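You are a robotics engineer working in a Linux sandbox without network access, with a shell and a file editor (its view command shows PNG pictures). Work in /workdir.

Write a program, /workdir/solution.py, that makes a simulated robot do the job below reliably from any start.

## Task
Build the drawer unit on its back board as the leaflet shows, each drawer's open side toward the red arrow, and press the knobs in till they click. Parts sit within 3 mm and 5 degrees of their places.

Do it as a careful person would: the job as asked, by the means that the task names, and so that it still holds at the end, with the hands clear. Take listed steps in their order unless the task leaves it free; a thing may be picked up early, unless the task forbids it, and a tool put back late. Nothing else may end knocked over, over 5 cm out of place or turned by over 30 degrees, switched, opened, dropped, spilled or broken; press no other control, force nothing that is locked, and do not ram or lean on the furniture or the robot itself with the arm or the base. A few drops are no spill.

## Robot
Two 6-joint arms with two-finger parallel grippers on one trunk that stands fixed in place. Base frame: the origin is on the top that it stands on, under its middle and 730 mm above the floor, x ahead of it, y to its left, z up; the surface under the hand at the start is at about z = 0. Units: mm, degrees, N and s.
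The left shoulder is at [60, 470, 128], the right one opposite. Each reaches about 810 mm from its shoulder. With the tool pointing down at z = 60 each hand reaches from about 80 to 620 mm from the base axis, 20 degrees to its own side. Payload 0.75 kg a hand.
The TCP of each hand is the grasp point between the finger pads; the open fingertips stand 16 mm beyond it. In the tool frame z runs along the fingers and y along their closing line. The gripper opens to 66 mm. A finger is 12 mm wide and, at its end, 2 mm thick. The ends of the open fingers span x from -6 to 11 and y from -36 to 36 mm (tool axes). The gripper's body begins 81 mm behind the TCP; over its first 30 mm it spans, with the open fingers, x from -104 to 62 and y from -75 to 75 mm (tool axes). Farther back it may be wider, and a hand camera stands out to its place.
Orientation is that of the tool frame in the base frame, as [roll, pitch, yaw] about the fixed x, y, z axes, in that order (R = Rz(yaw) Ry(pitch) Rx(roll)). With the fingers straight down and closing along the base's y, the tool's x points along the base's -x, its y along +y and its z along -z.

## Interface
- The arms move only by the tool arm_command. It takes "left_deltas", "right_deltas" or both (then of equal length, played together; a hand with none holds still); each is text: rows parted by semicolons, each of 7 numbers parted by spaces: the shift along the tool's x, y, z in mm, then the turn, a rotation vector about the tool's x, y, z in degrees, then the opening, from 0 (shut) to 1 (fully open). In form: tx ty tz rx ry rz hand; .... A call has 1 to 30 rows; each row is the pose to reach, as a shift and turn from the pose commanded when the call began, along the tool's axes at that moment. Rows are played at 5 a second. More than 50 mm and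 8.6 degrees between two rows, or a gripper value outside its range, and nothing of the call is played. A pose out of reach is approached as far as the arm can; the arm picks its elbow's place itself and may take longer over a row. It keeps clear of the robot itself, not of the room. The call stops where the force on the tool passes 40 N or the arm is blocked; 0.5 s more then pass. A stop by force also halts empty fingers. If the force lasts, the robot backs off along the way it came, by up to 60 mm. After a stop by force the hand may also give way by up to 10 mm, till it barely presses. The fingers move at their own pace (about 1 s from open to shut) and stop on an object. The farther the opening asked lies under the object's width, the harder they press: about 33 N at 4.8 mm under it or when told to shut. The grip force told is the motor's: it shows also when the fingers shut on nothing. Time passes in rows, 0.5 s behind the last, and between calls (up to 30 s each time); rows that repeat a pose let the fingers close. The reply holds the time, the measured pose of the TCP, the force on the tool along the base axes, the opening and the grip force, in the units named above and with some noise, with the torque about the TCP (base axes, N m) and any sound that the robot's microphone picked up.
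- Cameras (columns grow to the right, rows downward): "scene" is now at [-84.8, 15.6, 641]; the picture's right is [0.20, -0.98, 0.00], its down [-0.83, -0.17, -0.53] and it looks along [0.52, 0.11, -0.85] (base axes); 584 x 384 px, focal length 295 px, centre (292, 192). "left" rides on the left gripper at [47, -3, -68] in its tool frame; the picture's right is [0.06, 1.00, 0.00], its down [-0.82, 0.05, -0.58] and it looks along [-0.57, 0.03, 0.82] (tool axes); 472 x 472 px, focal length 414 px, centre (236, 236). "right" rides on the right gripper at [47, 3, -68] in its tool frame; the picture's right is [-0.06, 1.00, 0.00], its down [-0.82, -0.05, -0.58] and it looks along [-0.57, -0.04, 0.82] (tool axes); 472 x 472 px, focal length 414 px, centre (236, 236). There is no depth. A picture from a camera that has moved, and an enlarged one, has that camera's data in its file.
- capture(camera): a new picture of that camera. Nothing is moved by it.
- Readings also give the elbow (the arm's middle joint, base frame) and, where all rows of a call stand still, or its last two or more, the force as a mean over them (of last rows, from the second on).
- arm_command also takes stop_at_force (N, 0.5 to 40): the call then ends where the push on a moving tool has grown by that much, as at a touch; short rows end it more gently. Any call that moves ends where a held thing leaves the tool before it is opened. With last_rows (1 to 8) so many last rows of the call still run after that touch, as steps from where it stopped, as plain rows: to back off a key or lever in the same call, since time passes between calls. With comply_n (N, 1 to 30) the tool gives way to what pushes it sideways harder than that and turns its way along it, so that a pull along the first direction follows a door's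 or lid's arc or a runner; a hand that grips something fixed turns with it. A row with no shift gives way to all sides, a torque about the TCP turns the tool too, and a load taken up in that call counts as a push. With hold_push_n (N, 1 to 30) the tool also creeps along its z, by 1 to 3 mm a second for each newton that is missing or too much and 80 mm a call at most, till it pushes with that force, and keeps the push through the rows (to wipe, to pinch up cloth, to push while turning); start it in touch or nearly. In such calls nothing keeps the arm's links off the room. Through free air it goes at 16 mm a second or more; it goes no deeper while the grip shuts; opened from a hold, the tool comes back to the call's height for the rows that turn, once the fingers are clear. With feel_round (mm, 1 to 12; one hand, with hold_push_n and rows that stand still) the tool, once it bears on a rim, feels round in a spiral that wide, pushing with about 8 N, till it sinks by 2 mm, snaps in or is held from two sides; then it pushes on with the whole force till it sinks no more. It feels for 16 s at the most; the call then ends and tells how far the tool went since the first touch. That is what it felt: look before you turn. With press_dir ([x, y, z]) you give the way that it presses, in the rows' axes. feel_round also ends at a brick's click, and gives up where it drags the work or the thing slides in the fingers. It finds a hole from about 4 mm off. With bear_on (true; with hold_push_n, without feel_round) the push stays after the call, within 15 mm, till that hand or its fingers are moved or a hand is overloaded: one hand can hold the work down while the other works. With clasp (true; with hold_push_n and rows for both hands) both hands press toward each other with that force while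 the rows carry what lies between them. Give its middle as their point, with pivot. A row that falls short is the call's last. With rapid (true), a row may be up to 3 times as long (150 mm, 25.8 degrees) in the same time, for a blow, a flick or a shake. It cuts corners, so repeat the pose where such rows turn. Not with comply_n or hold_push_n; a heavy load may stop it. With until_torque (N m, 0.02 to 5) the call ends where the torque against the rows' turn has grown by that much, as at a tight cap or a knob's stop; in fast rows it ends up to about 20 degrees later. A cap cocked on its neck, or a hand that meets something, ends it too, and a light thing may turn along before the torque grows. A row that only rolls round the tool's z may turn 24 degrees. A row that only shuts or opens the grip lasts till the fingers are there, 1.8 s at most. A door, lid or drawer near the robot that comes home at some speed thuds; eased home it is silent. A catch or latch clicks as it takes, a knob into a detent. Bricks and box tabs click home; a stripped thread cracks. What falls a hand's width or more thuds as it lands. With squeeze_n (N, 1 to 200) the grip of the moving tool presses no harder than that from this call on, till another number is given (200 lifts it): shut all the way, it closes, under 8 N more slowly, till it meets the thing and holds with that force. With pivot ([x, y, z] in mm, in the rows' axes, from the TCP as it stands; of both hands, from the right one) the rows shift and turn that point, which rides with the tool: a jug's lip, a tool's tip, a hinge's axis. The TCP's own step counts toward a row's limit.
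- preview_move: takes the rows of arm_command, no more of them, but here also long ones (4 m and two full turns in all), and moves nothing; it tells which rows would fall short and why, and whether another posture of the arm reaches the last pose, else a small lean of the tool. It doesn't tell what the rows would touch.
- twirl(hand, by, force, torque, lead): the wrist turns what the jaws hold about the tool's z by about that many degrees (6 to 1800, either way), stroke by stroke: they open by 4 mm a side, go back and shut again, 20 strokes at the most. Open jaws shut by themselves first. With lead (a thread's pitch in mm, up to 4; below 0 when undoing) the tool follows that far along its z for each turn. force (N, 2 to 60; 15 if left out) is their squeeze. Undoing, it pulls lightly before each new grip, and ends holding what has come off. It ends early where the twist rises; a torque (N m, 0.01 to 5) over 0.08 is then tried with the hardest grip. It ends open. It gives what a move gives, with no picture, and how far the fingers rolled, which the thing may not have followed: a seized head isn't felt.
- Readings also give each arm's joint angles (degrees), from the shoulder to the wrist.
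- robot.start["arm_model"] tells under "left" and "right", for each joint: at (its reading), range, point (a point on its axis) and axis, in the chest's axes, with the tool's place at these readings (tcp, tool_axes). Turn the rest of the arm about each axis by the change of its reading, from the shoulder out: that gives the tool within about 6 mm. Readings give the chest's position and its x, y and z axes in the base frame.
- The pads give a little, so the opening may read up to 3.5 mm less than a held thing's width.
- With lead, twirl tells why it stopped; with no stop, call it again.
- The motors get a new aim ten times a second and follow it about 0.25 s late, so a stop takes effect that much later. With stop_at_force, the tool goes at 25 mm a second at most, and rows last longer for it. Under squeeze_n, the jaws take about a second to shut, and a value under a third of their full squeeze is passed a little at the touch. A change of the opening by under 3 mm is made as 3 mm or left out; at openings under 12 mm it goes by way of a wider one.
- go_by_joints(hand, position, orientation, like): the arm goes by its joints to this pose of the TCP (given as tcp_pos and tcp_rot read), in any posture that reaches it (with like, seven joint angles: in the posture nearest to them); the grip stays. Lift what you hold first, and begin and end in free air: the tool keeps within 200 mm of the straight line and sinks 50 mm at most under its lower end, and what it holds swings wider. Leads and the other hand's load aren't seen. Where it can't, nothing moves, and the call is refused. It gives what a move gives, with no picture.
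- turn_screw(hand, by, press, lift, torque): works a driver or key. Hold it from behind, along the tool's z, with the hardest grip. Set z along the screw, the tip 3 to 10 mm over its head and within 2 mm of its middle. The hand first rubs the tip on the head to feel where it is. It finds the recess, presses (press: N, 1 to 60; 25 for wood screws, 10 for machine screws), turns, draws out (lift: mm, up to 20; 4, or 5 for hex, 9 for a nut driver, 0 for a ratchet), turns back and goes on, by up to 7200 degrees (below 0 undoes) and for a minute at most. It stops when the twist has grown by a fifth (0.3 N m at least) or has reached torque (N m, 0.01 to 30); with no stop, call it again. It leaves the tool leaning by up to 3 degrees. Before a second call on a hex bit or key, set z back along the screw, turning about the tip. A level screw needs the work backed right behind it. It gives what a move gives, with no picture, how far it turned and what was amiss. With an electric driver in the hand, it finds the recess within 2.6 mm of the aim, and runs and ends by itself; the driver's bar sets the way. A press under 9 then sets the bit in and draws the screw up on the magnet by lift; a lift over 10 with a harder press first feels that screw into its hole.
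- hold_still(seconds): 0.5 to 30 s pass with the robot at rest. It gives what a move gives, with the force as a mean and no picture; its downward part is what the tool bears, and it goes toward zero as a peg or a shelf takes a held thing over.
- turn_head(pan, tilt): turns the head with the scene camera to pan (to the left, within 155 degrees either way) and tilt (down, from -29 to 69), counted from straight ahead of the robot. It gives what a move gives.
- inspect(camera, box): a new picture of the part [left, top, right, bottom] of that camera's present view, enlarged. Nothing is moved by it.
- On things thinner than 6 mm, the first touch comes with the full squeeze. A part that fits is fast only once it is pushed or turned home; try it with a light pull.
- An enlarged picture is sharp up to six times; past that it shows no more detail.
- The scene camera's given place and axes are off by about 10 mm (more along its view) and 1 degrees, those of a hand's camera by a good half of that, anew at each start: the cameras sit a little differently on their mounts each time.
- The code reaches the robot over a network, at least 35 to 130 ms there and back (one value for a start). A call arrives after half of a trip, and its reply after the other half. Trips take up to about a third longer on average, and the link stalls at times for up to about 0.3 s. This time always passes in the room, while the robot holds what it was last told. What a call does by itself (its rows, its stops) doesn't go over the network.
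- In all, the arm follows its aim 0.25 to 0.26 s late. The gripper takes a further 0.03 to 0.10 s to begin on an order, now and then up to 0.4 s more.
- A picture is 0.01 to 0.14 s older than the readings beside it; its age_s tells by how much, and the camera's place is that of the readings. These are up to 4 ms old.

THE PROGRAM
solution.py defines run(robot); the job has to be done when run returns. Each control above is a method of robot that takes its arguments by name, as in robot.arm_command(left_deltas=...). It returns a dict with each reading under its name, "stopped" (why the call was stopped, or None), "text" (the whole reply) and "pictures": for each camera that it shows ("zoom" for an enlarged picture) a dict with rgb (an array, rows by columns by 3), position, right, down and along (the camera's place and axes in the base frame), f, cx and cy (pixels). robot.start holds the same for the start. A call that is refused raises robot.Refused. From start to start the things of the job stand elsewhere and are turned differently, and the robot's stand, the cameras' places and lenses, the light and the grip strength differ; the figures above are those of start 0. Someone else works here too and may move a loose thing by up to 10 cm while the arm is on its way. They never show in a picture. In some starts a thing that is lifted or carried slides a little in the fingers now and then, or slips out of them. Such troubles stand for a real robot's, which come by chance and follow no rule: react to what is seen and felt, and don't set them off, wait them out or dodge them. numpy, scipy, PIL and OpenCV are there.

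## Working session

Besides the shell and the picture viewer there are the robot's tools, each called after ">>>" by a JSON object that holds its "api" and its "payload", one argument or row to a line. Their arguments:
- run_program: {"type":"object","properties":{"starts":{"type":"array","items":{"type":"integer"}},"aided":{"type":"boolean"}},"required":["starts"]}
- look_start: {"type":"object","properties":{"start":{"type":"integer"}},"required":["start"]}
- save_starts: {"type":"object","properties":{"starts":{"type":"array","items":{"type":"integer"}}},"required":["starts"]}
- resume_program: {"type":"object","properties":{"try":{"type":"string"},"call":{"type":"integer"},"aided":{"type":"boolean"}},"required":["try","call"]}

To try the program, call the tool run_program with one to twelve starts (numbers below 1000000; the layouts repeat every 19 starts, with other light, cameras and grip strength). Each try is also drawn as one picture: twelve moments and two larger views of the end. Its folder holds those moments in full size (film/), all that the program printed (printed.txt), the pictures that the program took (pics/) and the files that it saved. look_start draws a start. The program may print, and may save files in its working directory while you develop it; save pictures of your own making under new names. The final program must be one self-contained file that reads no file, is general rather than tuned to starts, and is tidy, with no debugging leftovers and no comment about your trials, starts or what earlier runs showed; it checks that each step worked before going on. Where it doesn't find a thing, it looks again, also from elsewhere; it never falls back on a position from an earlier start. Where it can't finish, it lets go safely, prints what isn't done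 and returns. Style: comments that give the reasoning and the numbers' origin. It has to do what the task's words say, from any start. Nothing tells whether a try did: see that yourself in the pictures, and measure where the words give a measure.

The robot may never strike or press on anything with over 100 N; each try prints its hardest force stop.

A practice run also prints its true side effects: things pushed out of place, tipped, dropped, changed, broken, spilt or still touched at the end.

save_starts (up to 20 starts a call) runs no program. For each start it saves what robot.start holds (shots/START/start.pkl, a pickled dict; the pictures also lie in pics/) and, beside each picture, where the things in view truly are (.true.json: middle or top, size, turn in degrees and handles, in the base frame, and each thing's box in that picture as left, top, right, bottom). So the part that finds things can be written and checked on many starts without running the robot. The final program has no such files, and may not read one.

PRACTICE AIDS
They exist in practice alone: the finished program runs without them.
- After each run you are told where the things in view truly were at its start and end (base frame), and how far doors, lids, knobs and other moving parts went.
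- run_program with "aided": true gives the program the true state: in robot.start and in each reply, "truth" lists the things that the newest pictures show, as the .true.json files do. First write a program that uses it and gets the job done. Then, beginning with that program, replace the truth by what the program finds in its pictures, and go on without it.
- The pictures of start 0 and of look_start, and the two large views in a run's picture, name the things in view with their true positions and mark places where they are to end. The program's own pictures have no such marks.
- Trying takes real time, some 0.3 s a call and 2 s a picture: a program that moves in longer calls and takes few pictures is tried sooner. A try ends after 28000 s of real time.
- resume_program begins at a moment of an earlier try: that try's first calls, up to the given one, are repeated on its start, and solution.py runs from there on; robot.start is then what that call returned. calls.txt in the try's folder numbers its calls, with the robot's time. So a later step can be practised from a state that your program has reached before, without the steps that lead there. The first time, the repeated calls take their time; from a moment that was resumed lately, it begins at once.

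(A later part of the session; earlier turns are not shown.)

```bash
cd /workdir
cat src/j_job.py
```

```text
# ---------------------------------------------------------------- doing the job
UNIT_SLACK = (1.5, 1.5, 0, 0, 0, 0.6)       # the back board lies loose, and creeps a little under the work
WALL_SLACK = (0, 0, 0, 2.5, 0, 0)
KNOB_FORCES = (10, 14, 17)                  # with the joints' friction, 19 N read as 40 N, at which the robot stops
IN_PLACE = (1, 1, 4, 2, 2, 1)               # how far a part that has gone in may be from its seat


class Job(Planner):
    # ---- taking and letting go
    def close_on(self, kind, way):
        """Shuts the fingers on a thing; gives where it was in the tool's frame just before."""
        arm, thing, grip = way.arm, way.thing, way.grip
        thing.T, arm.aim_opening = way.T, grip.opening
        self.park(self.other(arm))
        self.travel(arm, drawn_back(thing.T @ grip.aim))
        if not self.measure(arm, [(thing, self.slack(kind, thing))], scene=False, trials=self.nudged(thing.T)):
            if thing is not self.unit:
                self.lose(thing)
            raise Trouble("a %s isn't where it was" % thing.name)
        tool = thing.T @ grip.aim
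        self.move(arm, drawn_back(tool, 26), tool, pace=0.4)
        note('  at grip', to_step(inv(tool) @ arm.tool))
        if (inv(tool) @ arm.tool)[2, 3] < -5:
            self.mistrust[arm.side, id(grip)] += 15
            raise Trouble("the fingers landed on something")
        between = inv(arm.tool) @ thing.T
        self.grip(arm, 0)
        note('  width', arm.opening)
        self.taken, arm.span = way, grip.width
        return between

    def seize(self, kind, way):
        """The same, and sees that the fingers stand as wide as the thing is. Askew, it turns fully only when lifted."""
        between = self.close_on(kind, way)
        if not self.holds(way.arm) and not (way.grip.cock and way.arm.opening > way.grip.width):
            self.mistrust[way.arm.side, id(way.grip)] += 15
            self.let_go(way.arm, way.grip.opening)
            raise Trouble("the fingers didn't close on the %s" % way.thing.name)
        return between

    def take(self, kind, way):
        arm, thing, grip = way.arm, way.thing, way.grip
        between = inv(grip.T) @ grip.aim @ self.seize(kind, way)
        arm.held = Thing(thing.name, thing.shape, squared(between, grip), thing.colour)
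        self.things.remove(thing)
        self.move(arm, shift(z=22) @ arm.tool, pace=0.3, settle=False)
        self.move(arm, self.lifted(arm, thing.shape, way.T @ grip.aim @ inv(grip.T), grip.T), pace=0.8)
        self.see_load(arm)

    def see_load(self, arm):
        if not self.holds(arm) or not self.measure(arm, scene=arm.held.shape is not KNOB):
            raise Trouble("the %s isn't in the hand as it should be" % arm.held.name)

    @staticmethod
    def slack(kind, thing):
        """How far a thing that waits may be from where it was last seen."""
        if kind is KNOBS:
            return (4, 4, 0, 0, 0, 0) if abs(thing.T[2, 2]) > 0.9 else (1.5, 5, 5, 10, 5, 0)
        if thing.fallen:
            return 4, 4, 4, 4, 4, 4
        return UNIT_SLACK if thing.name == "unit" else (8, 8, 0, 0, 0, 8) if kind is DRAWERS else (1.5, 1, 1, 1.5, 0, 0.5)

    @staticmethod
    def nudged(T):
        return [slid(T, x, y, yaw) for x in range(-12, 13, 2) for y in range(-12, 13, 2) for yaw in range(-12, 13, 4)]

    @staticmethod
    def holds(arm):
        return -4 < arm.opening - arm.span < 2        # the pads give by up to 3.5 mm

    def let_go(self, arm, opening=0.0):
        arm.held = None
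        self.grip(arm, min(max(opening, arm.span + 9), FULL_OPENING), rows=4)
        self.move(arm, drawn_back(arm.tool), pace=0.5)

    def set_down(self, arm, spot=None, for_good=False):
        """Sets the held part down on a spot; or on any free one, if the hold is not as that spot needs.

        A board can't be taken up from the bare table again, so it is laid there only for good.
        """
        kind, held = KINDS[arm.held.name], arm.held
        grip = self.taken.grip._replace(T=inv(held.T), opening=min(arm.span + 9, FULL_OPENING), cock=0)
        if spot is None or self.pick_effort(arm, kind, spot, grip) == np.inf:
            spot = self.free_spot(arm, kind, grip)[1]
        askew = spot is None
        if askew and (kind.rests or for_good):
            spot = self.bare_spot(arm, kind, grip)
        if spot is None:
            raise Trouble("there is no room to set the %s down" % kind.name)
        if kind.rests or askew:
            self.travel(arm, self.lifted(arm, kind.shape, spot, grip.T), settle=False)
            self.move(arm, shift(z=25) @ spot @ grip.T, pace=0.8)
            seen = self.measure(arm, scene=False)
            self.press(arm, [(shift(z=z) @ spot @ inv(held.T), [0, 0, -force], spot[:3, 3], rows)
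                             for z, force, rows in ((4, 0, 5), (0, 1.5, 4), (0, 1.5, 2))])
        else:
            seen = self.into_rack(arm, kind, spot)
        note('  set down', seen, askew, to_step(inv(spot) @ arm.load.T))
        miss = arm.load.T[:3, 3] - spot[:3, 3]
        if miss[2] > (6 if seen and not askew else 12):
            raise Trouble("something is in the way where the %s was to be set down" % kind.name)
        thing = Thing(kind.name, kind.shape, shift(*miss[:2] * bool(kind.rests)) @ spot, held.colour)
        self.things.append(thing)
        self.let_go(arm)
        if not for_good and (self.taken.thing.fallen and kind is DRAWERS or askew or not seen):
            self.lose(thing)
            self.survey()

    def into_rack(self, arm, kind, slot):
        """Lowers the held board into a slot of the rack; gives whether it has gone in."""
        def look():
            if not self.holds(arm) or not self.measure(arm, [(self.named("rack")[0], (0,) * 6)]):
                raise Trouble("the rack or the held part isn't where it should be")

        for side in (1, -1, 1):
            corner = kind.corners[0] * [0, side, 0]
            entry, rest = ([kind.step(slot, corner, *row) for row in rows] for rows in slot_entry(kind.half[1], kind.rim))
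            self.approach(arm, lambda: entry[0][0], corner, look)
            self.carry_through(arm, entry)
            look()
            note('  in slot', to_step(inv(slot) @ arm.load.T))
            if (inv(slot) @ arm.load.T)[2, 3] < SLOT_DEPTH - 2.5:
                self.carry_through(arm, rest)
                return True
            self.move(arm, shift(z=25) @ arm.tool, pace=0.3)
        return False

    def draw_near(self):
        """Draws the back board to a better place, if the arm has trouble reaching it."""
        for _ in range(3):
            way = self.better_place()
            note('draw', self.strain(self.unit.T), way.cost, way.arm and (way.arm.side, to_step(inv(way.T) @ way.spot), way.grip.width, way.grip.T[:3, 3]))
            if not way.arm:
                return
            self.seize(None, way)
            self.move(way.arm, way.spot @ inv(self.unit.T) @ way.arm.tool, pace=0.15)
            self.unit.T = way.spot
            self.let_go(way.arm)
            self.survey()

    def draw_out(self):
        """Slides a knob away from what it lies against; gives whether there was a way to."""
        way = cheapest([Way(np.inf)] + [self.way_out(knob) for knob in self.named("knob") if lean(knob.T) > 45])
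        note('draw out', way.cost)
        if way.arm:
            self.close_on(KNOBS, way)
            self.lose(way.thing)
            self.move(way.arm, way.spot @ inv(way.T) @ way.arm.tool, pace=0.15)
            self.let_go(way.arm)
            self.find_knobs()
        return bool(way.arm)

    def stand_up(self, kind, board):
        """Rights a board that leans on another, since too little of it stands out to be gripped.

        The shut fingertips bear on its top edge and draw it round its foot, which mostly rests in a slot's mouth and drops in.
        """
        def tops():
            T = board.T if lean(board.T) < 90 else board.T @ shift(z=kind.top) @ turn(y=180)
            angle = np.degrees(np.arcsin(T[2, 1]))
            foot = shift(y=-np.sign(angle) * kind.half[1])
            return [T @ foot @ turn(x=-part * angle) @ inv(foot) @ shift(z=kind.top) for part in np.linspace(0, 1, 5)]

        point = tops()[0][:3, 3]
        arm, tool = self.over(point)
        arm.aim_opening = 0
        self.travel(arm, shift(z=30) @ tool)
        self.measure(arm, [(board, self.slack(kind, board))], scene=False)
        steps = [(shift(*top[:3, 3] - point) @ tool @ shift(x=3), -3 * top[:3, 2], top[:3, 3], 4) for top in tops()]
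        self.move(arm, shift(z=8) @ steps[0][0], pace=0.4, settle=False)
        self.lose(board)
        self.press(arm, steps + steps[-1:])
        self.move(arm, shift(z=40) @ arm.tool, pace=0.3)
        self.survey()

    def fetch(self):
        """Takes up a part that is due, so that it can go in from that grip."""
        kind = self.todo[0].kind
        for _ in range(5):
            if kind is KNOBS and not self.named("knob"):
                self.find_knobs()
            for board in self.named(kind.name) if not kind.rests else ():
                if 7 < min(lean(board.T), 180 - lean(board.T)) < 45 and self.mistrust[kind] < 3:
                    self.mistrust[kind] += 1        # after three tries the grips have their turn
                    note('stand up', lean(board.T))
                    self.stand_up(kind, board)
                    break
            way = self.choose()
            note('plan', kind.name, self.todo[0].colour, way.cost, way.arm and (way.arm.side, way.thing.T[:3, 3], round(180 - lean(way.T @ way.grip.T)),
                 way.grip.width, way.spot is not None and way.spot[:3, 3]), 't', self.robot.t, 'call', self.robot.n)
            if not way.arm and kind is KNOBS and self.draw_out():
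                continue
            if not way.arm:
                raise Trouble("no %s is %s" % (kind.name, "within reach" if self.named(kind.name) else "to be seen"))
            self.take(kind, way)
            if way.spot is None:
                return
            self.set_down(way.arm, way.spot)
        raise Trouble("the %s can't be brought within reach" % kind.name)

    # ---- putting a part in
    def offset(self, arm, place):
        """The held part's pose as seen from its seat."""
        return inv(self.unit.T @ place) @ arm.load.T

    def carry_through(self, arm, steps):
        self.press(arm, [(T @ inv(arm.held.T), *rest) for T, *rest in steps])

    def approach(self, arm, goal, corner, look):
        """Brings the held part just over the pose goal(), until a look shows its corner within a millimetre.

        The play in the joints, which the readings don't show, shifts the hand by up to 3 mm on the way.
        """
        self.travel(arm, self.lifted(arm, arm.held.shape, goal(), inv(arm.held.T)))
        for count in range(5):
            look()
            miss = apply(arm.load.T, corner) - apply(goal(), corner)
            note('  approach', miss)
            if count == 4 or np.linalg.norm(miss[:2]) < 1 and miss[2] < 9:
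                return
            self.move(arm, shift(z=3 + miss[2] / 25) @ goal() @ inv(arm.held.T), pace=0.6)

    def play(self, arm, kind, place, corner, rows):
        """Takes the held part through some entry rows and looks where it has got to."""
        self.carry_through(arm, [kind.step(self.unit.T @ place, corner, *row) for row in rows])
        note('  played', to_step(self.offset(arm, place)), arm.force)
        self.check(arm, pressed=True)
        note('  off', to_step(self.offset(arm, place)))
        return self.offset(arm, place)

    def measure_unit(self, arm, *more, **options):
        return self.measure(arm, [(self.unit, UNIT_SLACK), *((wall, WALL_SLACK) for wall in self.walls), *more], **options)

    def check(self, arm, pressed=False):
        if not self.holds(arm) or not self.measure_unit(arm, pressed=pressed):
            raise Trouble("the unit or the held part isn't where it should be")

    def withdraw(self, arm, kind, place):
        """Draws the held part out, and back over where it was taken: from there the scene camera sees it and the unit."""
        self.move(arm, shift(z=max(0.0, kind.rim - self.offset(arm, place)[2, 3]) + 10) @ arm.tool, pace=0.25, settle=False)
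        self.move(arm, self.lifted(arm, kind.shape, arm.load.T, inv(arm.held.T)), pace=0.7, settle=False)
        self.travel(arm, self.lifted(arm, kind.shape, self.taken.T, self.taken.grip.T))
        self.see_load(arm)

    def insert(self, arm, step):
        kind, place, corner = step.kind, None, None
        for attempt in range(6):
            if kind in (CROSSES, LONGS):
                self.straighten()
            ways = [way for way in self.put_ways(arm, step, self.taken.grip._replace(T=inv(arm.held.T))) if way[0] < np.inf]
            note('insert', kind.name, [(round(way[0]), way[3]) for way in ways][:4], 't', self.robot.t)
            if not ways:
                raise Trouble("the %s can't be brought to its place" % kind.name)
            # Each corner leads twice; the second try makes up for what went wrong in the first.
            ways = [way for way in ways if way[1] is place] or [way for way in ways if way[1] is ways[0][1]]
            if attempt % 2 == 0:
                ways, nudges = [way for way in ways if way[2] is not corner] or ways, np.zeros(len(kind.entry))
            else:
                ways = [way for way in ways if way[2] is corner] or ways
            _, place, corner, drop = ways[0]
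            self.approach(arm, lambda: kind.step(self.unit.T @ place, corner, *kind.entry[0][0])[0], corner,
                          lambda: self.check(arm))
            self.left_at, self.clicked = (arm, place), False
            for phase, rows in enumerate(kind.entry):
                offset = self.play(arm, kind, place, corner, [(along + nudges[phase], *rest) for along, *rest in rows])
                fault = kind.fault(phase, offset, corner)
                nudges[phase] += fault
                if fault:
                    note('  FAULT', phase, float(fault))
                    break
            if not fault and kind is KNOBS:
                self.bear_down(arm, arm.tool, arm.load.T[:3, 3], KNOB_FORCES[:2])
            if not fault and (kind is KNOBS or self.lower(arm, kind, place, corner, drop)):
                self.let_go(arm)
                return
            self.withdraw(arm, kind, place)
            self.left_at = None
        raise Trouble("the %s doesn't go in" % kind.name)

    def lower(self, arm, kind, place, corner, drop):
        """Lowers a part that has entered; gives whether it went all the way."""
        end, catches, sweeps = kind.rim - 9, 0, 0
        for goal in (*kind.pauses, drop):
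            while kind.height(self.offset(arm, place)) > goal + 2.3:
                step = to_step(self.offset(arm, place))
                height, caught = step[2], kind.height(self.offset(arm, place)) > end + 2.3
                astray = kind in (CROSSES, LONGS) and (not sweeps or self.beside_notch(place, step))
                catches, sweeps = catches + (caught and not astray), sweeps + astray
                # Between the walls a part can't be this far off: then one end of it is on top of something.
                if catches > 3 or sweeps > 3 or (abs(step[[0, 1, 4]]) > (4.5, 3, 4)).any():
                    return False
                if not astray:
                    # The walls hold the part in line more finely than a picture shows: where it is now, it is right.
                    # Only the side boards don't, since they give way.
                    step *= [kind in (CROSSES, LONGS), 0, 1] + [height > kind.rim - 20] * 3
                    arm.held.T = inv(arm.tool) @ self.unit.T @ place @ from_step(step)
                # Each further catch is met from higher up, and with a harder push where that leans no side board.
                again = caught * max(0, catches - 1)
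                start, push = height + 1.5 * caught + 0.7 * again, 1.1 + 0.4 * again * (kind is SHORTS)
                rows = [kind.level(start, (0, 0, 0), 2)]
                if astray:
                    # Swung slowly to and fro, an end that rubs on a side board beside its notch drops into it.
                    end, swing = height - (10 if sweeps == 1 else 3), 1.5 + sweeps
                    rows += [(-0.4 * step[0] * np.sign(corner[0]), trail / 2, h - kind.rim, 0, 0, trail, (0, 0, 0), 0, count)
                             for h, trail, count in zip(np.linspace(height, end, 5), (0, swing, -swing, swing / 2), (2, 4, 8, 6))]
                elif caught or goal > 0 and height < goal + 11:
                    # On a ledge the load soon holds the part fast. So there it sinks by only a millimetre while it is
                    # pushed once round in a circle.
                    end = max(goal, height - 5) if caught else goal
                    rows += [kind.level(h, (push * np.cos(2 * np.pi * h), push * np.sin(2 * np.pi * h), 0))
                             for h in np.arange(start, end + 1, -1 / 8)]
                else:
                    end = goal      # the last 12 mm go slowly, since that is where a board meets its groove's rim
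                    rows += [kind.level(goal + 12, (0, 0, 0), int((height - goal) / 8))] * int(height > goal + 16)
                self.play(arm, kind, place, corner,
                          rows + [kind.level(end, (0, 0, -0.5 - 2 * (end == 0)), count) for count in (4, 2)])
        return True

    def beside_notch(self, place, step):
        """Whether an end of the held part reaches less than a fifth of the 3.5 mm into its notch."""
        along = step[0] * place[0, 0] * np.array([1, -1])
        depths = 3.5 + along - np.radians([wall.lean for wall in self.walls]) * (step[2] + place[2, 3] + GROOVE_DEPTH)
        note('  depths', depths, [round(float(wall.lean), 1) for wall in self.walls])
        return depths.min() < 0.7

    # ---- seeing that it is home
    def over(self, point):
        """The arm and the tool pose to press on a point: leant a little, so that one known corner of the fingers bears."""
        ways = []
        for arm in self.arms:
            x, y, _ = point - arm.shoulder
            for tilt, turned in ((tilt, turned) for tilt in (8, 16, 24, 32, 40) for turned in (0, 60, -60, 110, -110)):
                tool = flat(*point[:2], np.degrees(np.arctan2(y, x)) + turned, point[2]) \
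                    @ turn(y=-tilt) @ DOWN @ shift(*-FRONT_TIP)
                cost = 0.3 * tilt + 0.05 * abs(turned) + 0.02 * np.linalg.norm(point - arm.tool[:3, 3])
                ways.append((cost + self.effort(arm, [shift(z=h) @ tool for h in (5, 50)], 0), arm, tool))
        effort, arm, tool = cheapest(ways)
        if effort == np.inf:
            raise Trouble("no hand can press there")
        self.park(self.other(arm))
        return arm, tool

    def bear_down(self, arm, tool, point, forces):
        """Presses down with one force after the other, until something clicks."""
        steps = [(tool, [0, 0, -force], point, rows) for force in forces for rows in (4, 2)]
        for k in range(0, len(steps), 2):
            if not self.clicked:
                self.press(arm, steps[k:k + 2])
                note('  pressed', steps[k][1], arm.tool[:3, 3] - tool[:3, 3], arm.force, self.clicked)
        self.send(arm, [arm.aim_for(arm.q)] * 3)

    def push(self, point, forces):
        """Presses with the shut fingertips on a point of the unit's frame, harder and harder until something clicks."""
        arm, tool = self.over(apply(self.unit.T, point))
        tool = inv(self.unit.T) @ tool
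        arm.aim_opening = 0
        self.travel(arm, shift(z=25) @ self.unit.T @ tool)
        if not self.measure_unit(arm):
            raise Trouble("the unit isn't where it should be")
        tool, point = self.unit.T @ tool, apply(self.unit.T, point)
        self.press(arm, [(shift(z=4) @ tool, [0, 0, 0], point, 5), (tool, [0, 0, -2], point, 4)])
        self.bear_down(arm, tool, point, forces)
        self.move(arm, shift(z=40) @ tool, pace=0.5)
        return arm

    def seat(self, step):
        """Looks at the part that was let go in its place, and presses it home if it isn't."""
        kind, (arm, place) = step.kind, self.left_at
        top = kind.top + (kind is KNOBS)
        for _ in range(4):
            part = Thing(kind.name, kind.shape, self.unit.T @ place)
            if np.linalg.norm(arm.tool[:3, 3] - apply(part.T, [0, 0, top])) > 110:
                arm, tool = self.over(apply(part.T, [0, 0, top]))
                self.travel(arm, shift(z=50) @ tool)
            trials = [shift(z=z) @ part.T for z in np.arange(0, kind.rim, 1.5)]
            found = self.measure_unit(arm, (part, IN_PLACE), trials=trials)
            offset = inv(self.unit.T @ place) @ part.T
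            note('  seat', found, to_step(offset), self.clicked)
            if not found or np.linalg.norm(offset[:2, 3]) > 3:
                self.left_at = None
                self.lose(Thing(kind.name, kind.shape, self.unit.T @ place, step.colour))
                raise Trouble("the %s isn't in its place" % kind.name)
            if kind.height(offset) < 2.5 and (kind is not KNOBS or self.clicked):
                if kind is SIDES:
                    self.walls.append(Wall(self.unit, place))
                    self.things.append(self.walls[-1])
                else:
                    self.unit.shape = Shape().add(self.unit.shape).add(kind.shape, place)
                self.done.append(self.todo.pop(0))
                self.left_at = None
                return
            arm = self.push(apply(place, [0, 0, top + max(0, offset[2, 3])]), KNOB_FORCES if kind is KNOBS else (3, 6))
        raise Trouble("the %s doesn't go home" % kind.name)

    def leans(self):
        """Looks by how much each side board leans outward."""
        view = self.scene_view(np.concatenate([each.corners for each in [self.unit] + self.walls]), margin=8)
        blinds = self.left.blinds + self.right.blinds + [arm.load for arm in self.arms if arm.held]
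        for wall in self.walls:
            wall.lean = find_lean(view, wall, self.besides(wall) + blinds)
        return np.array([wall.lean for wall in self.walls])

    def straighten(self):
        """Pushes upright each side board that leans; pushed over by more than 4 degrees, one wedges in its groove.

        It is pushed at its upper edge by the face of the board in the hand, or else by the side of the shut fingers.
        """
        for _ in range(4):
            holder = self.holder()
            for arm in () if holder else self.arms:
                self.park(arm)
            leans = self.leans()
            worst = abs(leans).argmax()
            if abs(leans[worst]) < 2:
                return
            seat, out, ways = self.walls[worst].seat, -np.sign(leans[worst]), []
            if holder:
                half, tools = holder.held.shape.corners()[:, 1].max(), [turn(z=yaw) @ inv(holder.held.T) for yaw in (0, 180)]
            else:
                half, tools = 7.5, [grip.T for grip in grips((0, 0, 0), 0, 0, 0, TILTS)]        # a finger, 12 mm behind its end
            for arm, tool, x in product([holder] if holder else self.arms, tools, (0, 35, -35)):
                near, far = (seat @ shift(x, out * (6 + half + gap), 83 - 12) @ tool for gap in (0, 6 + 1.5 * abs(leans[worst])))
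                cost = self.effort(arm, [far, shift(z=40) @ far], arm.opening * bool(holder)) \
                    + 0.4 * (180 - lean(far)) + 0.1 * abs(x)
                if cost < np.inf and arm.in_range(near) and self.room(arm, arm.reach(far), 0, arm.held) > 2:
                    ways.append((cost, arm, near, far))
            if not ways:
                break
            _, arm, near, far = cheapest(ways)
            note('straighten', leans, arm.side)
            self.park(self.other(arm))
            arm.aim_opening = 0
            self.travel(arm, shift(z=40) @ far)
            self.measure_unit(arm)
            self.move(arm, far, pace=0.4)
            # Once a cross board is in, there is something to push against.
            force = -out * seat[:3, 1] * (1.0 if len(self.done) > 2 else 0.0)
            self.press(arm, [(near, force, apply(near, PAD), rows) for rows in (7, 3)])
            self.move(arm, far, shift(z=40) @ far, pace=0.4)
            self.park(arm)
        raise Trouble("a side board doesn't stay upright")

    # ---- the whole
    def free_hands(self):
        """After a trouble: lifts what is held clear of the work, and opens a hand that holds nothing and draws it back."""
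        for arm in self.arms:
            if arm.held:
                self.grip(arm, 0)       # after a slip the fingers may still be on their way
            if arm.held and not self.holds(arm) and not self.left_at:
                if arm.opening > 3.5:       # the pads have only slid to where it is thinner
                    arm.span = arm.opening + 1
                else:
                    self.lose(arm.load)
            if not self.holds(arm):
                arm.held = None
            if arm.held:
                self.left_at = None
                if arm.load.corners[:, 2].min() < 130 and arm.tool[2, 3] < 200:
                    self.move(arm, self.lifted(arm, arm.held.shape, arm.load.T, inv(arm.held.T)), pace=0.3)
            elif arm.tool[2, 3] < 150:
                self.grip(arm, min(arm.opening + 9, FULL_OPENING), rows=4)
                self.move(arm, drawn_back(arm.tool), pace=0.4)

    def next_step(self, troubles):
        """Puts in the part that is due, going on from wherever the last trouble left it."""
        arm = self.holder()
        if arm and (troubles > 1 or self.taken.spot is not None):       # it goes better with a fresh hold
            self.mistrust[arm.side, id(self.taken.grip)] += 15
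            self.set_down(arm)
        if not self.left_at:
            if not self.holder():
                if not self.done:
                    self.draw_near()
                # Empty fingers have more ways to right a side board than a held board has. They try only every
                # other time, so that one that won't stand doesn't stop the work.
                askew = len(self.done) > 4 and max(abs(wall.lean) for wall in self.walls) > 3
                if self.walls and troubles % 2 == 0 and (troubles or askew):
                    self.straighten()
                self.fetch()
            self.insert(self.holder(), self.todo[0])
        self.seat(self.todo[0])

    def persist(self, action):
        """Tries an action until it works, ten times at the most; it is told how many troubles it has had."""
        for troubles in range(10):
            try:
                if troubles:
                    self.free_hands()
                    self.survey()
                return action(troubles)
            except self.mishaps as trouble:
                note('TROUBLE', trouble, 't', self.robot.t, 'call', self.robot.n, '' if isinstance(trouble, Trouble) else traceback.format_exc())
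                print("Trouble, with %d of %d parts in: %s." % (len(self.done), len(STEPS), trouble))
                last = trouble
        raise last

    def finish(self, _):
        """Takes the hands away, and sees that the unit still stands square."""
        for arm in self.arms:
            self.park(arm)
        self.find_unit()
        self.straighten()

    def give_up(self):
        """Sets down what is held and takes the hands away; gives whether that worked."""
        for _ in range(3):
            with suppress(*self.mishaps):
                self.free_hands()
                if self.holder():
                    self.set_down(self.holder(), for_good=True)
                for arm in self.arms:
                    self.park(arm)
                return True
        return False
```

```bash
cd /workdir && cat src/i_plan.py src/z_run.py; ls runs/034_start118; cat ck.py
```

```text
# ---------------------------------------------------------------- choosing the arm, the grip and the way
Way = namedtuple("Way", "cost arm thing T grip spot", defaults=[None] * 5)      # T: the thing's pose that the grip is for


# Where the wrist is, in the unit's frame, as the side boards, the cross boards and the short dividers enter.
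WORK_WRISTS = np.array([[s * x, t * y, z] for x, y, z in ((SIDE_X, 0, 270), (0, CROSS_Y, 350), (DIVIDER_X, 26, 350))
                        for s in (1, -1) for t in (1, -1)])
BETWEEN_FINGERS = region([PAD[0]], np.linspace(-0.5, 0.5, 9), (TIP - 1, 0))     # y in parts of the opening
# The play in the joints shifts a hold on a knob, and the pads let it swivel; a way with no room for that is a last resort.
HOLD_ERRORS = [shift(x) @ turn(y=angle) for x in (3, -3) for angle in (2, -2)]


def cheapest(ways):
    return min(ways, key=lambda way: way[0])


def drawn_back(tool, by=48.0):
    return tool @ shift(z=-by)


class Planner(Bench):
    def __init__(self, robot):
        super().__init__(robot)
        self.mistrust = Counter()           # extra costs for the grips that have gone wrong

    def effort(self, arm, tools, opening, least_room=1.0):
        """How awkward the worst of some tool poses is: near the arm's limits, or near things. Infinite if one is impossible."""
        if not all(arm.in_range(tool) for tool in tools):
            return np.inf
        worst = 0.0
        for tool in tools:
            q = arm.reach(tool)
            awkward = np.inf if q is None else arm.awkwardness(q, tool)
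            room = -np.inf if awkward == np.inf else self.room(arm, q, opening)
            if room < least_room:
                return np.inf
            worst = max(worst, awkward + 4 * max(0, 5 - room))
        return worst

    def lifted(self, arm, shape, T, grip):
        """The tool pose that holds a thing over T, clear of all on the table; leant toward the arm if its reach needs it."""
        top = max(thing.corners[:, 2].max() for thing in self.things if thing.name not in ("pole", "leaflet"))
        axis = unit(np.cross(UP, arm.shoulder - T[:3, 3]))
        for tilt in range(0, 26, 5):
            leant = pose(T[:3, 3], (turn(*axis * tilt) @ T)[:3, :3])
            tool = shift(z=max(0.0, top + 26 - apply(leant, shape.corners())[:, 2].min())) @ leant @ grip
            if arm.stretch(tool) < FULL_STRETCH - 20 and (lean(tool) > 150 or arm.reach(shift(z=15) @ tool) is not None):
                break
        return tool

    def pick_effort(self, arm, kind, T, grip):
        """The effort to take a thing up at T, or to set it down there."""
        tool = T @ grip.aim
        effort = self.effort(arm, [tool, drawn_back(tool)], grip.opening, -0.5 if grip.cock else 1)     # the boxes are generous
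        if effort == np.inf:
            return effort
        middle = apply(T, kind.shape.corners()).mean(0)
        others = [thing for thing in self.things if np.linalg.norm(thing.corners.mean(0) - middle) > 3]
        if clearance(apply(tool, BETWEEN_FINGERS * [1, grip.opening, 1]), others) < 1:
            return np.inf
        return max(effort, self.effort(arm, [self.lifted(arm, kind.shape, tool @ inv(grip.T), grip.T)], grip.width))

    def put_ways(self, arm, step, grip):
        """The effort, place, leading corner and height of letting go of each way to put in a part that is held so."""
        kind, ways = step.kind, [(np.inf, None, None, None)]
        for place in step.places:
            target, end = self.unit.T @ place, (np.inf, None)
            for drop in kind.drops:
                last, cost = shift(z=drop) @ target @ grip.T, 0.7 * (drop - kind.drops[0])
                if cost < end[0]:
                    end = cheapest([end, (cost + self.effort(arm, [last, drawn_back(last)], grip.width + 8), drop)])
            for corner in kind.corners[:1 if kind is KNOBS else 4] if end[0] < np.inf else ():
                poses = [kind.step(target, corner, *row)[0] for phase in kind.entry for row in phase]
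                if all(arm.in_range(T @ grip.T) for T in poses):
                    tools = [poses[0] @ grip.T, self.lifted(arm, kind.shape, poses[0], grip.T),
                             shift(z=kind.rim) @ target @ grip.T]
                    # The end that is farther from the fingers leads best: it gives way and so doesn't wedge.
                    cost = 2 * (np.sign(corner[0]) * grip.T[0, 3] > 15)
                    # A drawer is drawn against a divider rather than against a side board, which would lean.
                    cost += 10 * (kind is DRAWERS and abs(apply(place, corner)[0]) > 2 * DIVIDER_X)
                    ways.append((end[0] + cost + self.effort(arm, tools, grip.width), place, corner, end[1]))
        return sorted(ways, key=lambda way: way[0])

    def best_grip(self, arm, kind, T, onward, limit=np.inf, grips=None):
        """The cheapest way to take up a part at T, if any costs under the limit; onward(k) is the effort of the rest."""
        best, poses = Way(limit), kind.alike(T)
        for k, grip in enumerate(grips or kind.grips):
            cost = grip.cost + self.mistrust[arm.side, id(grip)]
            for each in poses:
                if cost < best.cost and lean(each @ grip.aim) > 95:
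                    pick = cost + self.pick_effort(arm, kind, each, grip)
                    if pick < best.cost:
                        best = cheapest([best, Way(pick + onward(k), arm, None, each, grip)])
        return best

    def strain(self, T):
        """By how many mm the left wrist, upright over the places of a unit at T, is beyond its easy range."""
        arm = self.left
        wrists = apply(inv(arm.base) @ T, WORK_WRISTS) - arm.points[1]
        inward = np.radians(WAIST_LIMIT - 5 + arm.offsets[0])
        return max(0.0, -(wrists[:, :2] @ [np.sin(inward), np.cos(inward)]).min(), np.linalg.norm(wrists, axis=1).max() - 565)

    def better_place(self):
        """The way to draw the back board to where the left arm, which alone reaches the rack, can work all over it."""
        T, others, cloud = self.unit.T, self.besides(self.unit), BACK_BOARD.cloud()
        room = min(20, clearance(apply(T, cloud), others) - 1)
        # A move that the task would not even call out of place, under 5 cm and 30 degrees, is preferred.
        moves = sorted((self.strain(slid(T, x, y, yaw)) + 0.15 * np.hypot(x, y) + 0.3 * abs(yaw)
                        + 30 * (np.hypot(x, y) > 45), x, y, yaw)
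                       for x in range(-120, 121, 10) for y in range(-120, 121, 10) for yaw in range(-24, 25, 8))
        for cost, *move in moves:
            if cost > self.strain(T) - 12:
                return Way(np.inf)
            if all(clearance(apply(slid(T, *np.multiply(move, part)), cloud), others) > min(room, 20 * part)
                   for part in (1, 0.75, 0.5, 0.25)):
                spot, best = slid(T, *move), Way(np.inf)
                for arm, grip in ((arm, grip) for grip in BACK_GRIPS for arm in self.arms):
                    # The board follows best where it is drawn from in front, as a cart is.
                    cost = grip.cost - 10 * unit(spot[:2, 3] - T[:2, 3]) @ unit((T @ grip.T)[:2, 3] - T[:2, 3])
                    for self.unit.T in (T, spot) if cost < best.cost else ():
                        tool = self.unit.T @ grip.T
                        cost += self.effort(arm, [tool, drawn_back(tool)], grip.opening)
                    self.unit.T = T
                    best = cheapest([best, Way(cost, arm, self.unit, T, grip, spot)])
                if best.arm:
                    return best
        return Way(np.inf)

    def spots(self, kind, rest, thing=None):
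        """Ways to set a thing down on a free part of the table, those that both arms reach best first."""
        radius = np.ptp(apply(rest, kind.shape.corners()), axis=0)[:2].max() / 2 + 14
        disc = np.array([[r * np.cos(a), r * np.sin(a), 8] for a in np.arange(12) * np.pi / 6 for r in (radius, radius / 2)])
        spots = [np.array([x, y, 0]) for x in range(110, 480, 35) for y in range(-245, 260, 35)]
        # Within 230 mm of the base, a point midway between the arms needs their waists turned in too far.
        spots.sort(key=lambda spot: max(np.linalg.norm(spot - arm.shoulder) for arm in self.arms) + max(0, 230 - spot[0]) / 3)
        others = self.besides(thing)
        return [flat(*spot[:2], yaw) @ rest for spot in spots if clearance(spot + disc, others) > 15 for yaw in range(0, 360, 30)]

    def slots(self, kind):
        """The ways to put a board back in the rack."""
        rack = self.named("rack")[0].T
        slots = [rack @ place @ shift(x) @ turn(z=yaw) for (_, board), place in zip(RACK_ORDER, RACK_PLACES) for yaw in (0, 180)
                 for x in (0, 46 - kind.half[0], kind.half[0] - 46) if board.corners()[:, 1].max() == kind.half[1]]
        return [slot for slot in slots if clearance(apply(slot, kind.shape.cloud()), self.besides(*self.named("rack"))) > 12]

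    def free_spot(self, arm, kind, grip):
        """The effort and the pose to set down a thing that is held so."""
        best, grip = (np.inf, None), grip._replace(opening=min(grip.opening, grip.width + 12), cock=0)
        if not kind.rests:
            return cheapest([best] + [(self.pick_effort(arm, kind, slot, grip), slot)
                                      for slot in self.slots(kind) if lean(grip.T) > 85])
        for cost, rest in zip([0] + [60] * len(kind.rests), kind.rests):
            for count, spot in enumerate(self.spots(kind, rest) if lean(rest @ grip.T) > 115 and cost < best[0] else ()):
                if best[0] < cost + count / 12:         # the longer the search, the less it asks
                    break
                effort = cost + self.pick_effort(arm, kind, spot, grip)
                # It is laid on its side only where a hand can stand it up next.
                if effort < best[0] and (not cost or any(self.best_grip(each, kind, spot, lambda k: 0, 70).arm
                                                         for each in self.arms)):
                    best = effort, spot
        return best

    def bare_spot(self, arm, kind, grip):
        """Where a thing that is held too far askew for its proper rests can still be lowered onto the table."""
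        rests = [turn(y=tilt) @ DOWN @ inv(grip.T) for tilt in (0, 25, -25, 50, -50)]
        boxes = [apply(rest, kind.shape.corners()) for rest in rests]
        for rest, box in sorted(zip(rests, boxes), key=lambda each: np.ptp(each[1][:, 2])):
            for spot in self.spots(kind, shift(*-box.mean(0)[:2], -box[:, 2].min()) @ rest)[:300]:
                if self.pick_effort(arm, kind, spot, grip) < 25:
                    return spot
        return None

    def way_out(self, knob):
        """The way to slide a knob that no grip fits 25 mm into the open; the jaws shut round it whichever way it lies."""
        head, best = apply(knob.T, [0, 0, 18]), Way(np.inf)
        self.things.remove(knob)
        out = max((apply(turn(z=yaw), [25, 0, 0]) for yaw in range(0, 360, 15)),
                  key=lambda out: min(clearance(head + [part * out], self.things, 60) + 20 * (1 - part) for part in (0.5, 1)))
        for yaw, tilt, aside in product(range(0, 360, 15), (0, 15, -15, 30, -30), (0, 3, -3)):
            frame = flat(*head[:2], yaw, head[2] - 5)
            across = apply(inv(frame) @ knob.T, KNOB.samples[:, :3])[:, 1]
            tool = frame @ shift(aside, (across.min() + across.max()) / 2) @ turn(y=tilt) @ DOWN @ shift(*-PAD)
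            # Taken square to its axis or along it, it is least likely to turn or to spring out.
            cost = 0.1 * abs(tilt) + abs(aside) + 20 * abs(np.prod(knob.T[:2, 2] @ frame[:2, :2]))
            grip = Grip(cost, inv(knob.T) @ tool, np.ptp(across), np.ptp(across) + 9)
            for arm in self.arms if cost < best.cost else ():
                effort = self.effort(arm, [tool, drawn_back(tool), shift(*out) @ tool], grip.opening, least_room=0)
                best = cheapest([best, Way(cost + effort, arm, knob, knob.T, grip, shift(*out) @ knob.T)])
        self.things.append(knob)
        return best

    def rescue(self, kind, thing):
        """The way to set a fallen thing on a free spot, which may be where it lies now."""
        @lru_cache(maxsize=None)
        def spot(arm, k):
            self.things.remove(thing)
            found = self.free_spot(arm, kind, kind.rescues[k])
            self.things.append(thing)
            return found

        way = cheapest([self.best_grip(arm, kind, thing.T, lambda k: spot(arm, k)[0], grips=kind.rescues) for arm in self.arms])
        if way.arm:
            k = [grip is way.grip for grip in kind.rescues].index(True)
            way = way._replace(cost=way.cost + 100, thing=thing, spot=spot(way.arm, k)[1])
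        return way

    def plan(self, step, things):
        """The cheapest way to bring one of the things to a step's place. With a spot, it is first set down there."""
        kind = step.kind

        @lru_cache(maxsize=None)
        def put(arm, k):
            grip = kind.grips[k]
            effort = self.put_ways(arm, step, grip)[0][0]
            tight = kind is KNOBS and effort < np.inf \
                and any(self.put_ways(arm, step, grip._replace(T=grip.T @ error))[0][0] == np.inf for error in HOLD_ERRORS)
            return effort + 45 * tight

        def straight(T, limit):
            best = Way(limit)
            for arm in self.arms:
                best = cheapest([best, self.best_grip(arm, kind, T, lambda k: put(arm, k), best.cost)])
            return best

        # A fallen drawer's way round is sure only once it stands again.
        best, fallen = Way(np.inf), [thing for thing in things if thing.fallen]
        things = [thing for thing in things if not (thing.fallen and kind is DRAWERS)]
        for thing in things:
            best = cheapest([best, straight(thing.T, best.cost)._replace(thing=thing)])
        # Setting a thing down on the way is worth it only where the straight way is very awkward.
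        detour = 35
        if kind in (DRAWERS, KNOBS) and best.cost > detour:
            firsts = [self.best_grip(arm, kind, thing.T, lambda k: 0)._replace(thing=thing)
                      for thing in things for arm in self.arms]
            for first in sorted(firsts, key=lambda way: way.cost):
                for count, spot in enumerate(self.spots(kind, kind.rests[0], first.thing)
                                             if detour + first.cost < best.cost else ()):
                    if best.cost < detour + first.cost + count / 12:        # the longer the search, the less it asks
                        break
                    later = straight(spot, best.cost - detour - first.cost)
                    if later.arm:
                        way = self.best_grip(first.arm, kind, first.thing.T, lambda k: detour + later.cost
                                             + self.pick_effort(first.arm, kind, spot, kind.grips[k]), best.cost)
                        best = cheapest([best, way._replace(thing=first.thing, spot=spot)])
                if best.spot is not None:
                    break
        return best if best.arm else cheapest([best] + [self.rescue(kind, thing) for thing in fallen])

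    def choose(self):
        """The way to do one of the steps of the kind that is due; that step becomes the first on the list."""
        kind, best, chosen = self.todo[0].kind, Way(np.inf), 0
        for k, step in enumerate(self.todo):
            if step.kind is kind and best.cost > 70:
                way = self.plan(step, [thing for thing in self.named(kind.name) if thing.colour == step.colour])
                if way.cost < best.cost:
                    best, chosen = way, k
        self.todo.insert(0, self.todo.pop(chosen))
        return best


def run(robot):
    job = Job(robot)
    try:
        job.prepare()
        while job.todo:
            job.persist(job.next_step)
        job.persist(job.finish)
        print("The drawer unit is built.")
    except job.mishaps as trouble:
        left = Counter(step.kind.name for step in job.todo)
        print("Not finished, since %s." % trouble)
        print("Not put in: %s." % (", ".join("%d x %s" % (n, name) for name, n in left.items()) or "nothing"))
        if not job.give_up():
            print("The hands could not be cleared.")
calls.txt
film
film.png
pics
printed.txt
solution.py
from dv import *
_n=note
exec(open('/workdir/devrec.py').read().split("def run(robot)")[0])
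note=_n
def load(run,name):
    f=[f for f in glob.glob(run+'/ck_*_%s.pkl'%name)][0]
    r=Replay(run); r.t=0
    job=restore(r,f); r.k=[i for i,c in enumerate(r.log) if c[0]>r.n][0] if r.log[-1][0]>r.n else len(r.log)
    r.p=sum(c[1] in('capture','inspect') for c in r.log[:r.k])
    return job
def replay(run,ck,step,maxn=999):
    """Replays a step; gives the list of (call, views, things) for each measure."""
    job=load(run,ck); out=[]; views=[]
    hv,sv,me=job.hand_view,job.scene_view,job.measure
    job.hand_view=lambda a:(views.append(hv(a)),views[-1])[1]
    job.scene_view=lambda *a,**k:(views.append(sv(*a,**k)),views[-1])[1]
    def measure(arm,loose=(),**k):
        views.clear(); r=me(arm,loose,**k); views[0].T=arm.tool@arm.mount
        out.append((job.robot.log[job.robot.k-1][0],list(views),[Thing(t.name,t.shape,t.T) for t,_ in loose]+([arm.load] if arm.held else []),arm.blinds))
        if len(out)>=maxn: raise KeyboardInterrupt
        return r
    job.measure=measure; job.robot.n=0
    try: job.do(STEPS[step])
    except (KeyboardInterrupt,Trouble,AssertionError,IndexError) as e: print(repr(e))
    return job,out
def show(items,cols=3,size=620):
    ims=[]
    for v,things,blinds in items:
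        ims.append(overlay(v,things,size/max(v.size),blinds))
    sheet(ims,cols)
def quiet():
    global note
    note=lambda *a:None
import dv
def quiet(): dv.note=lambda *a:None
```

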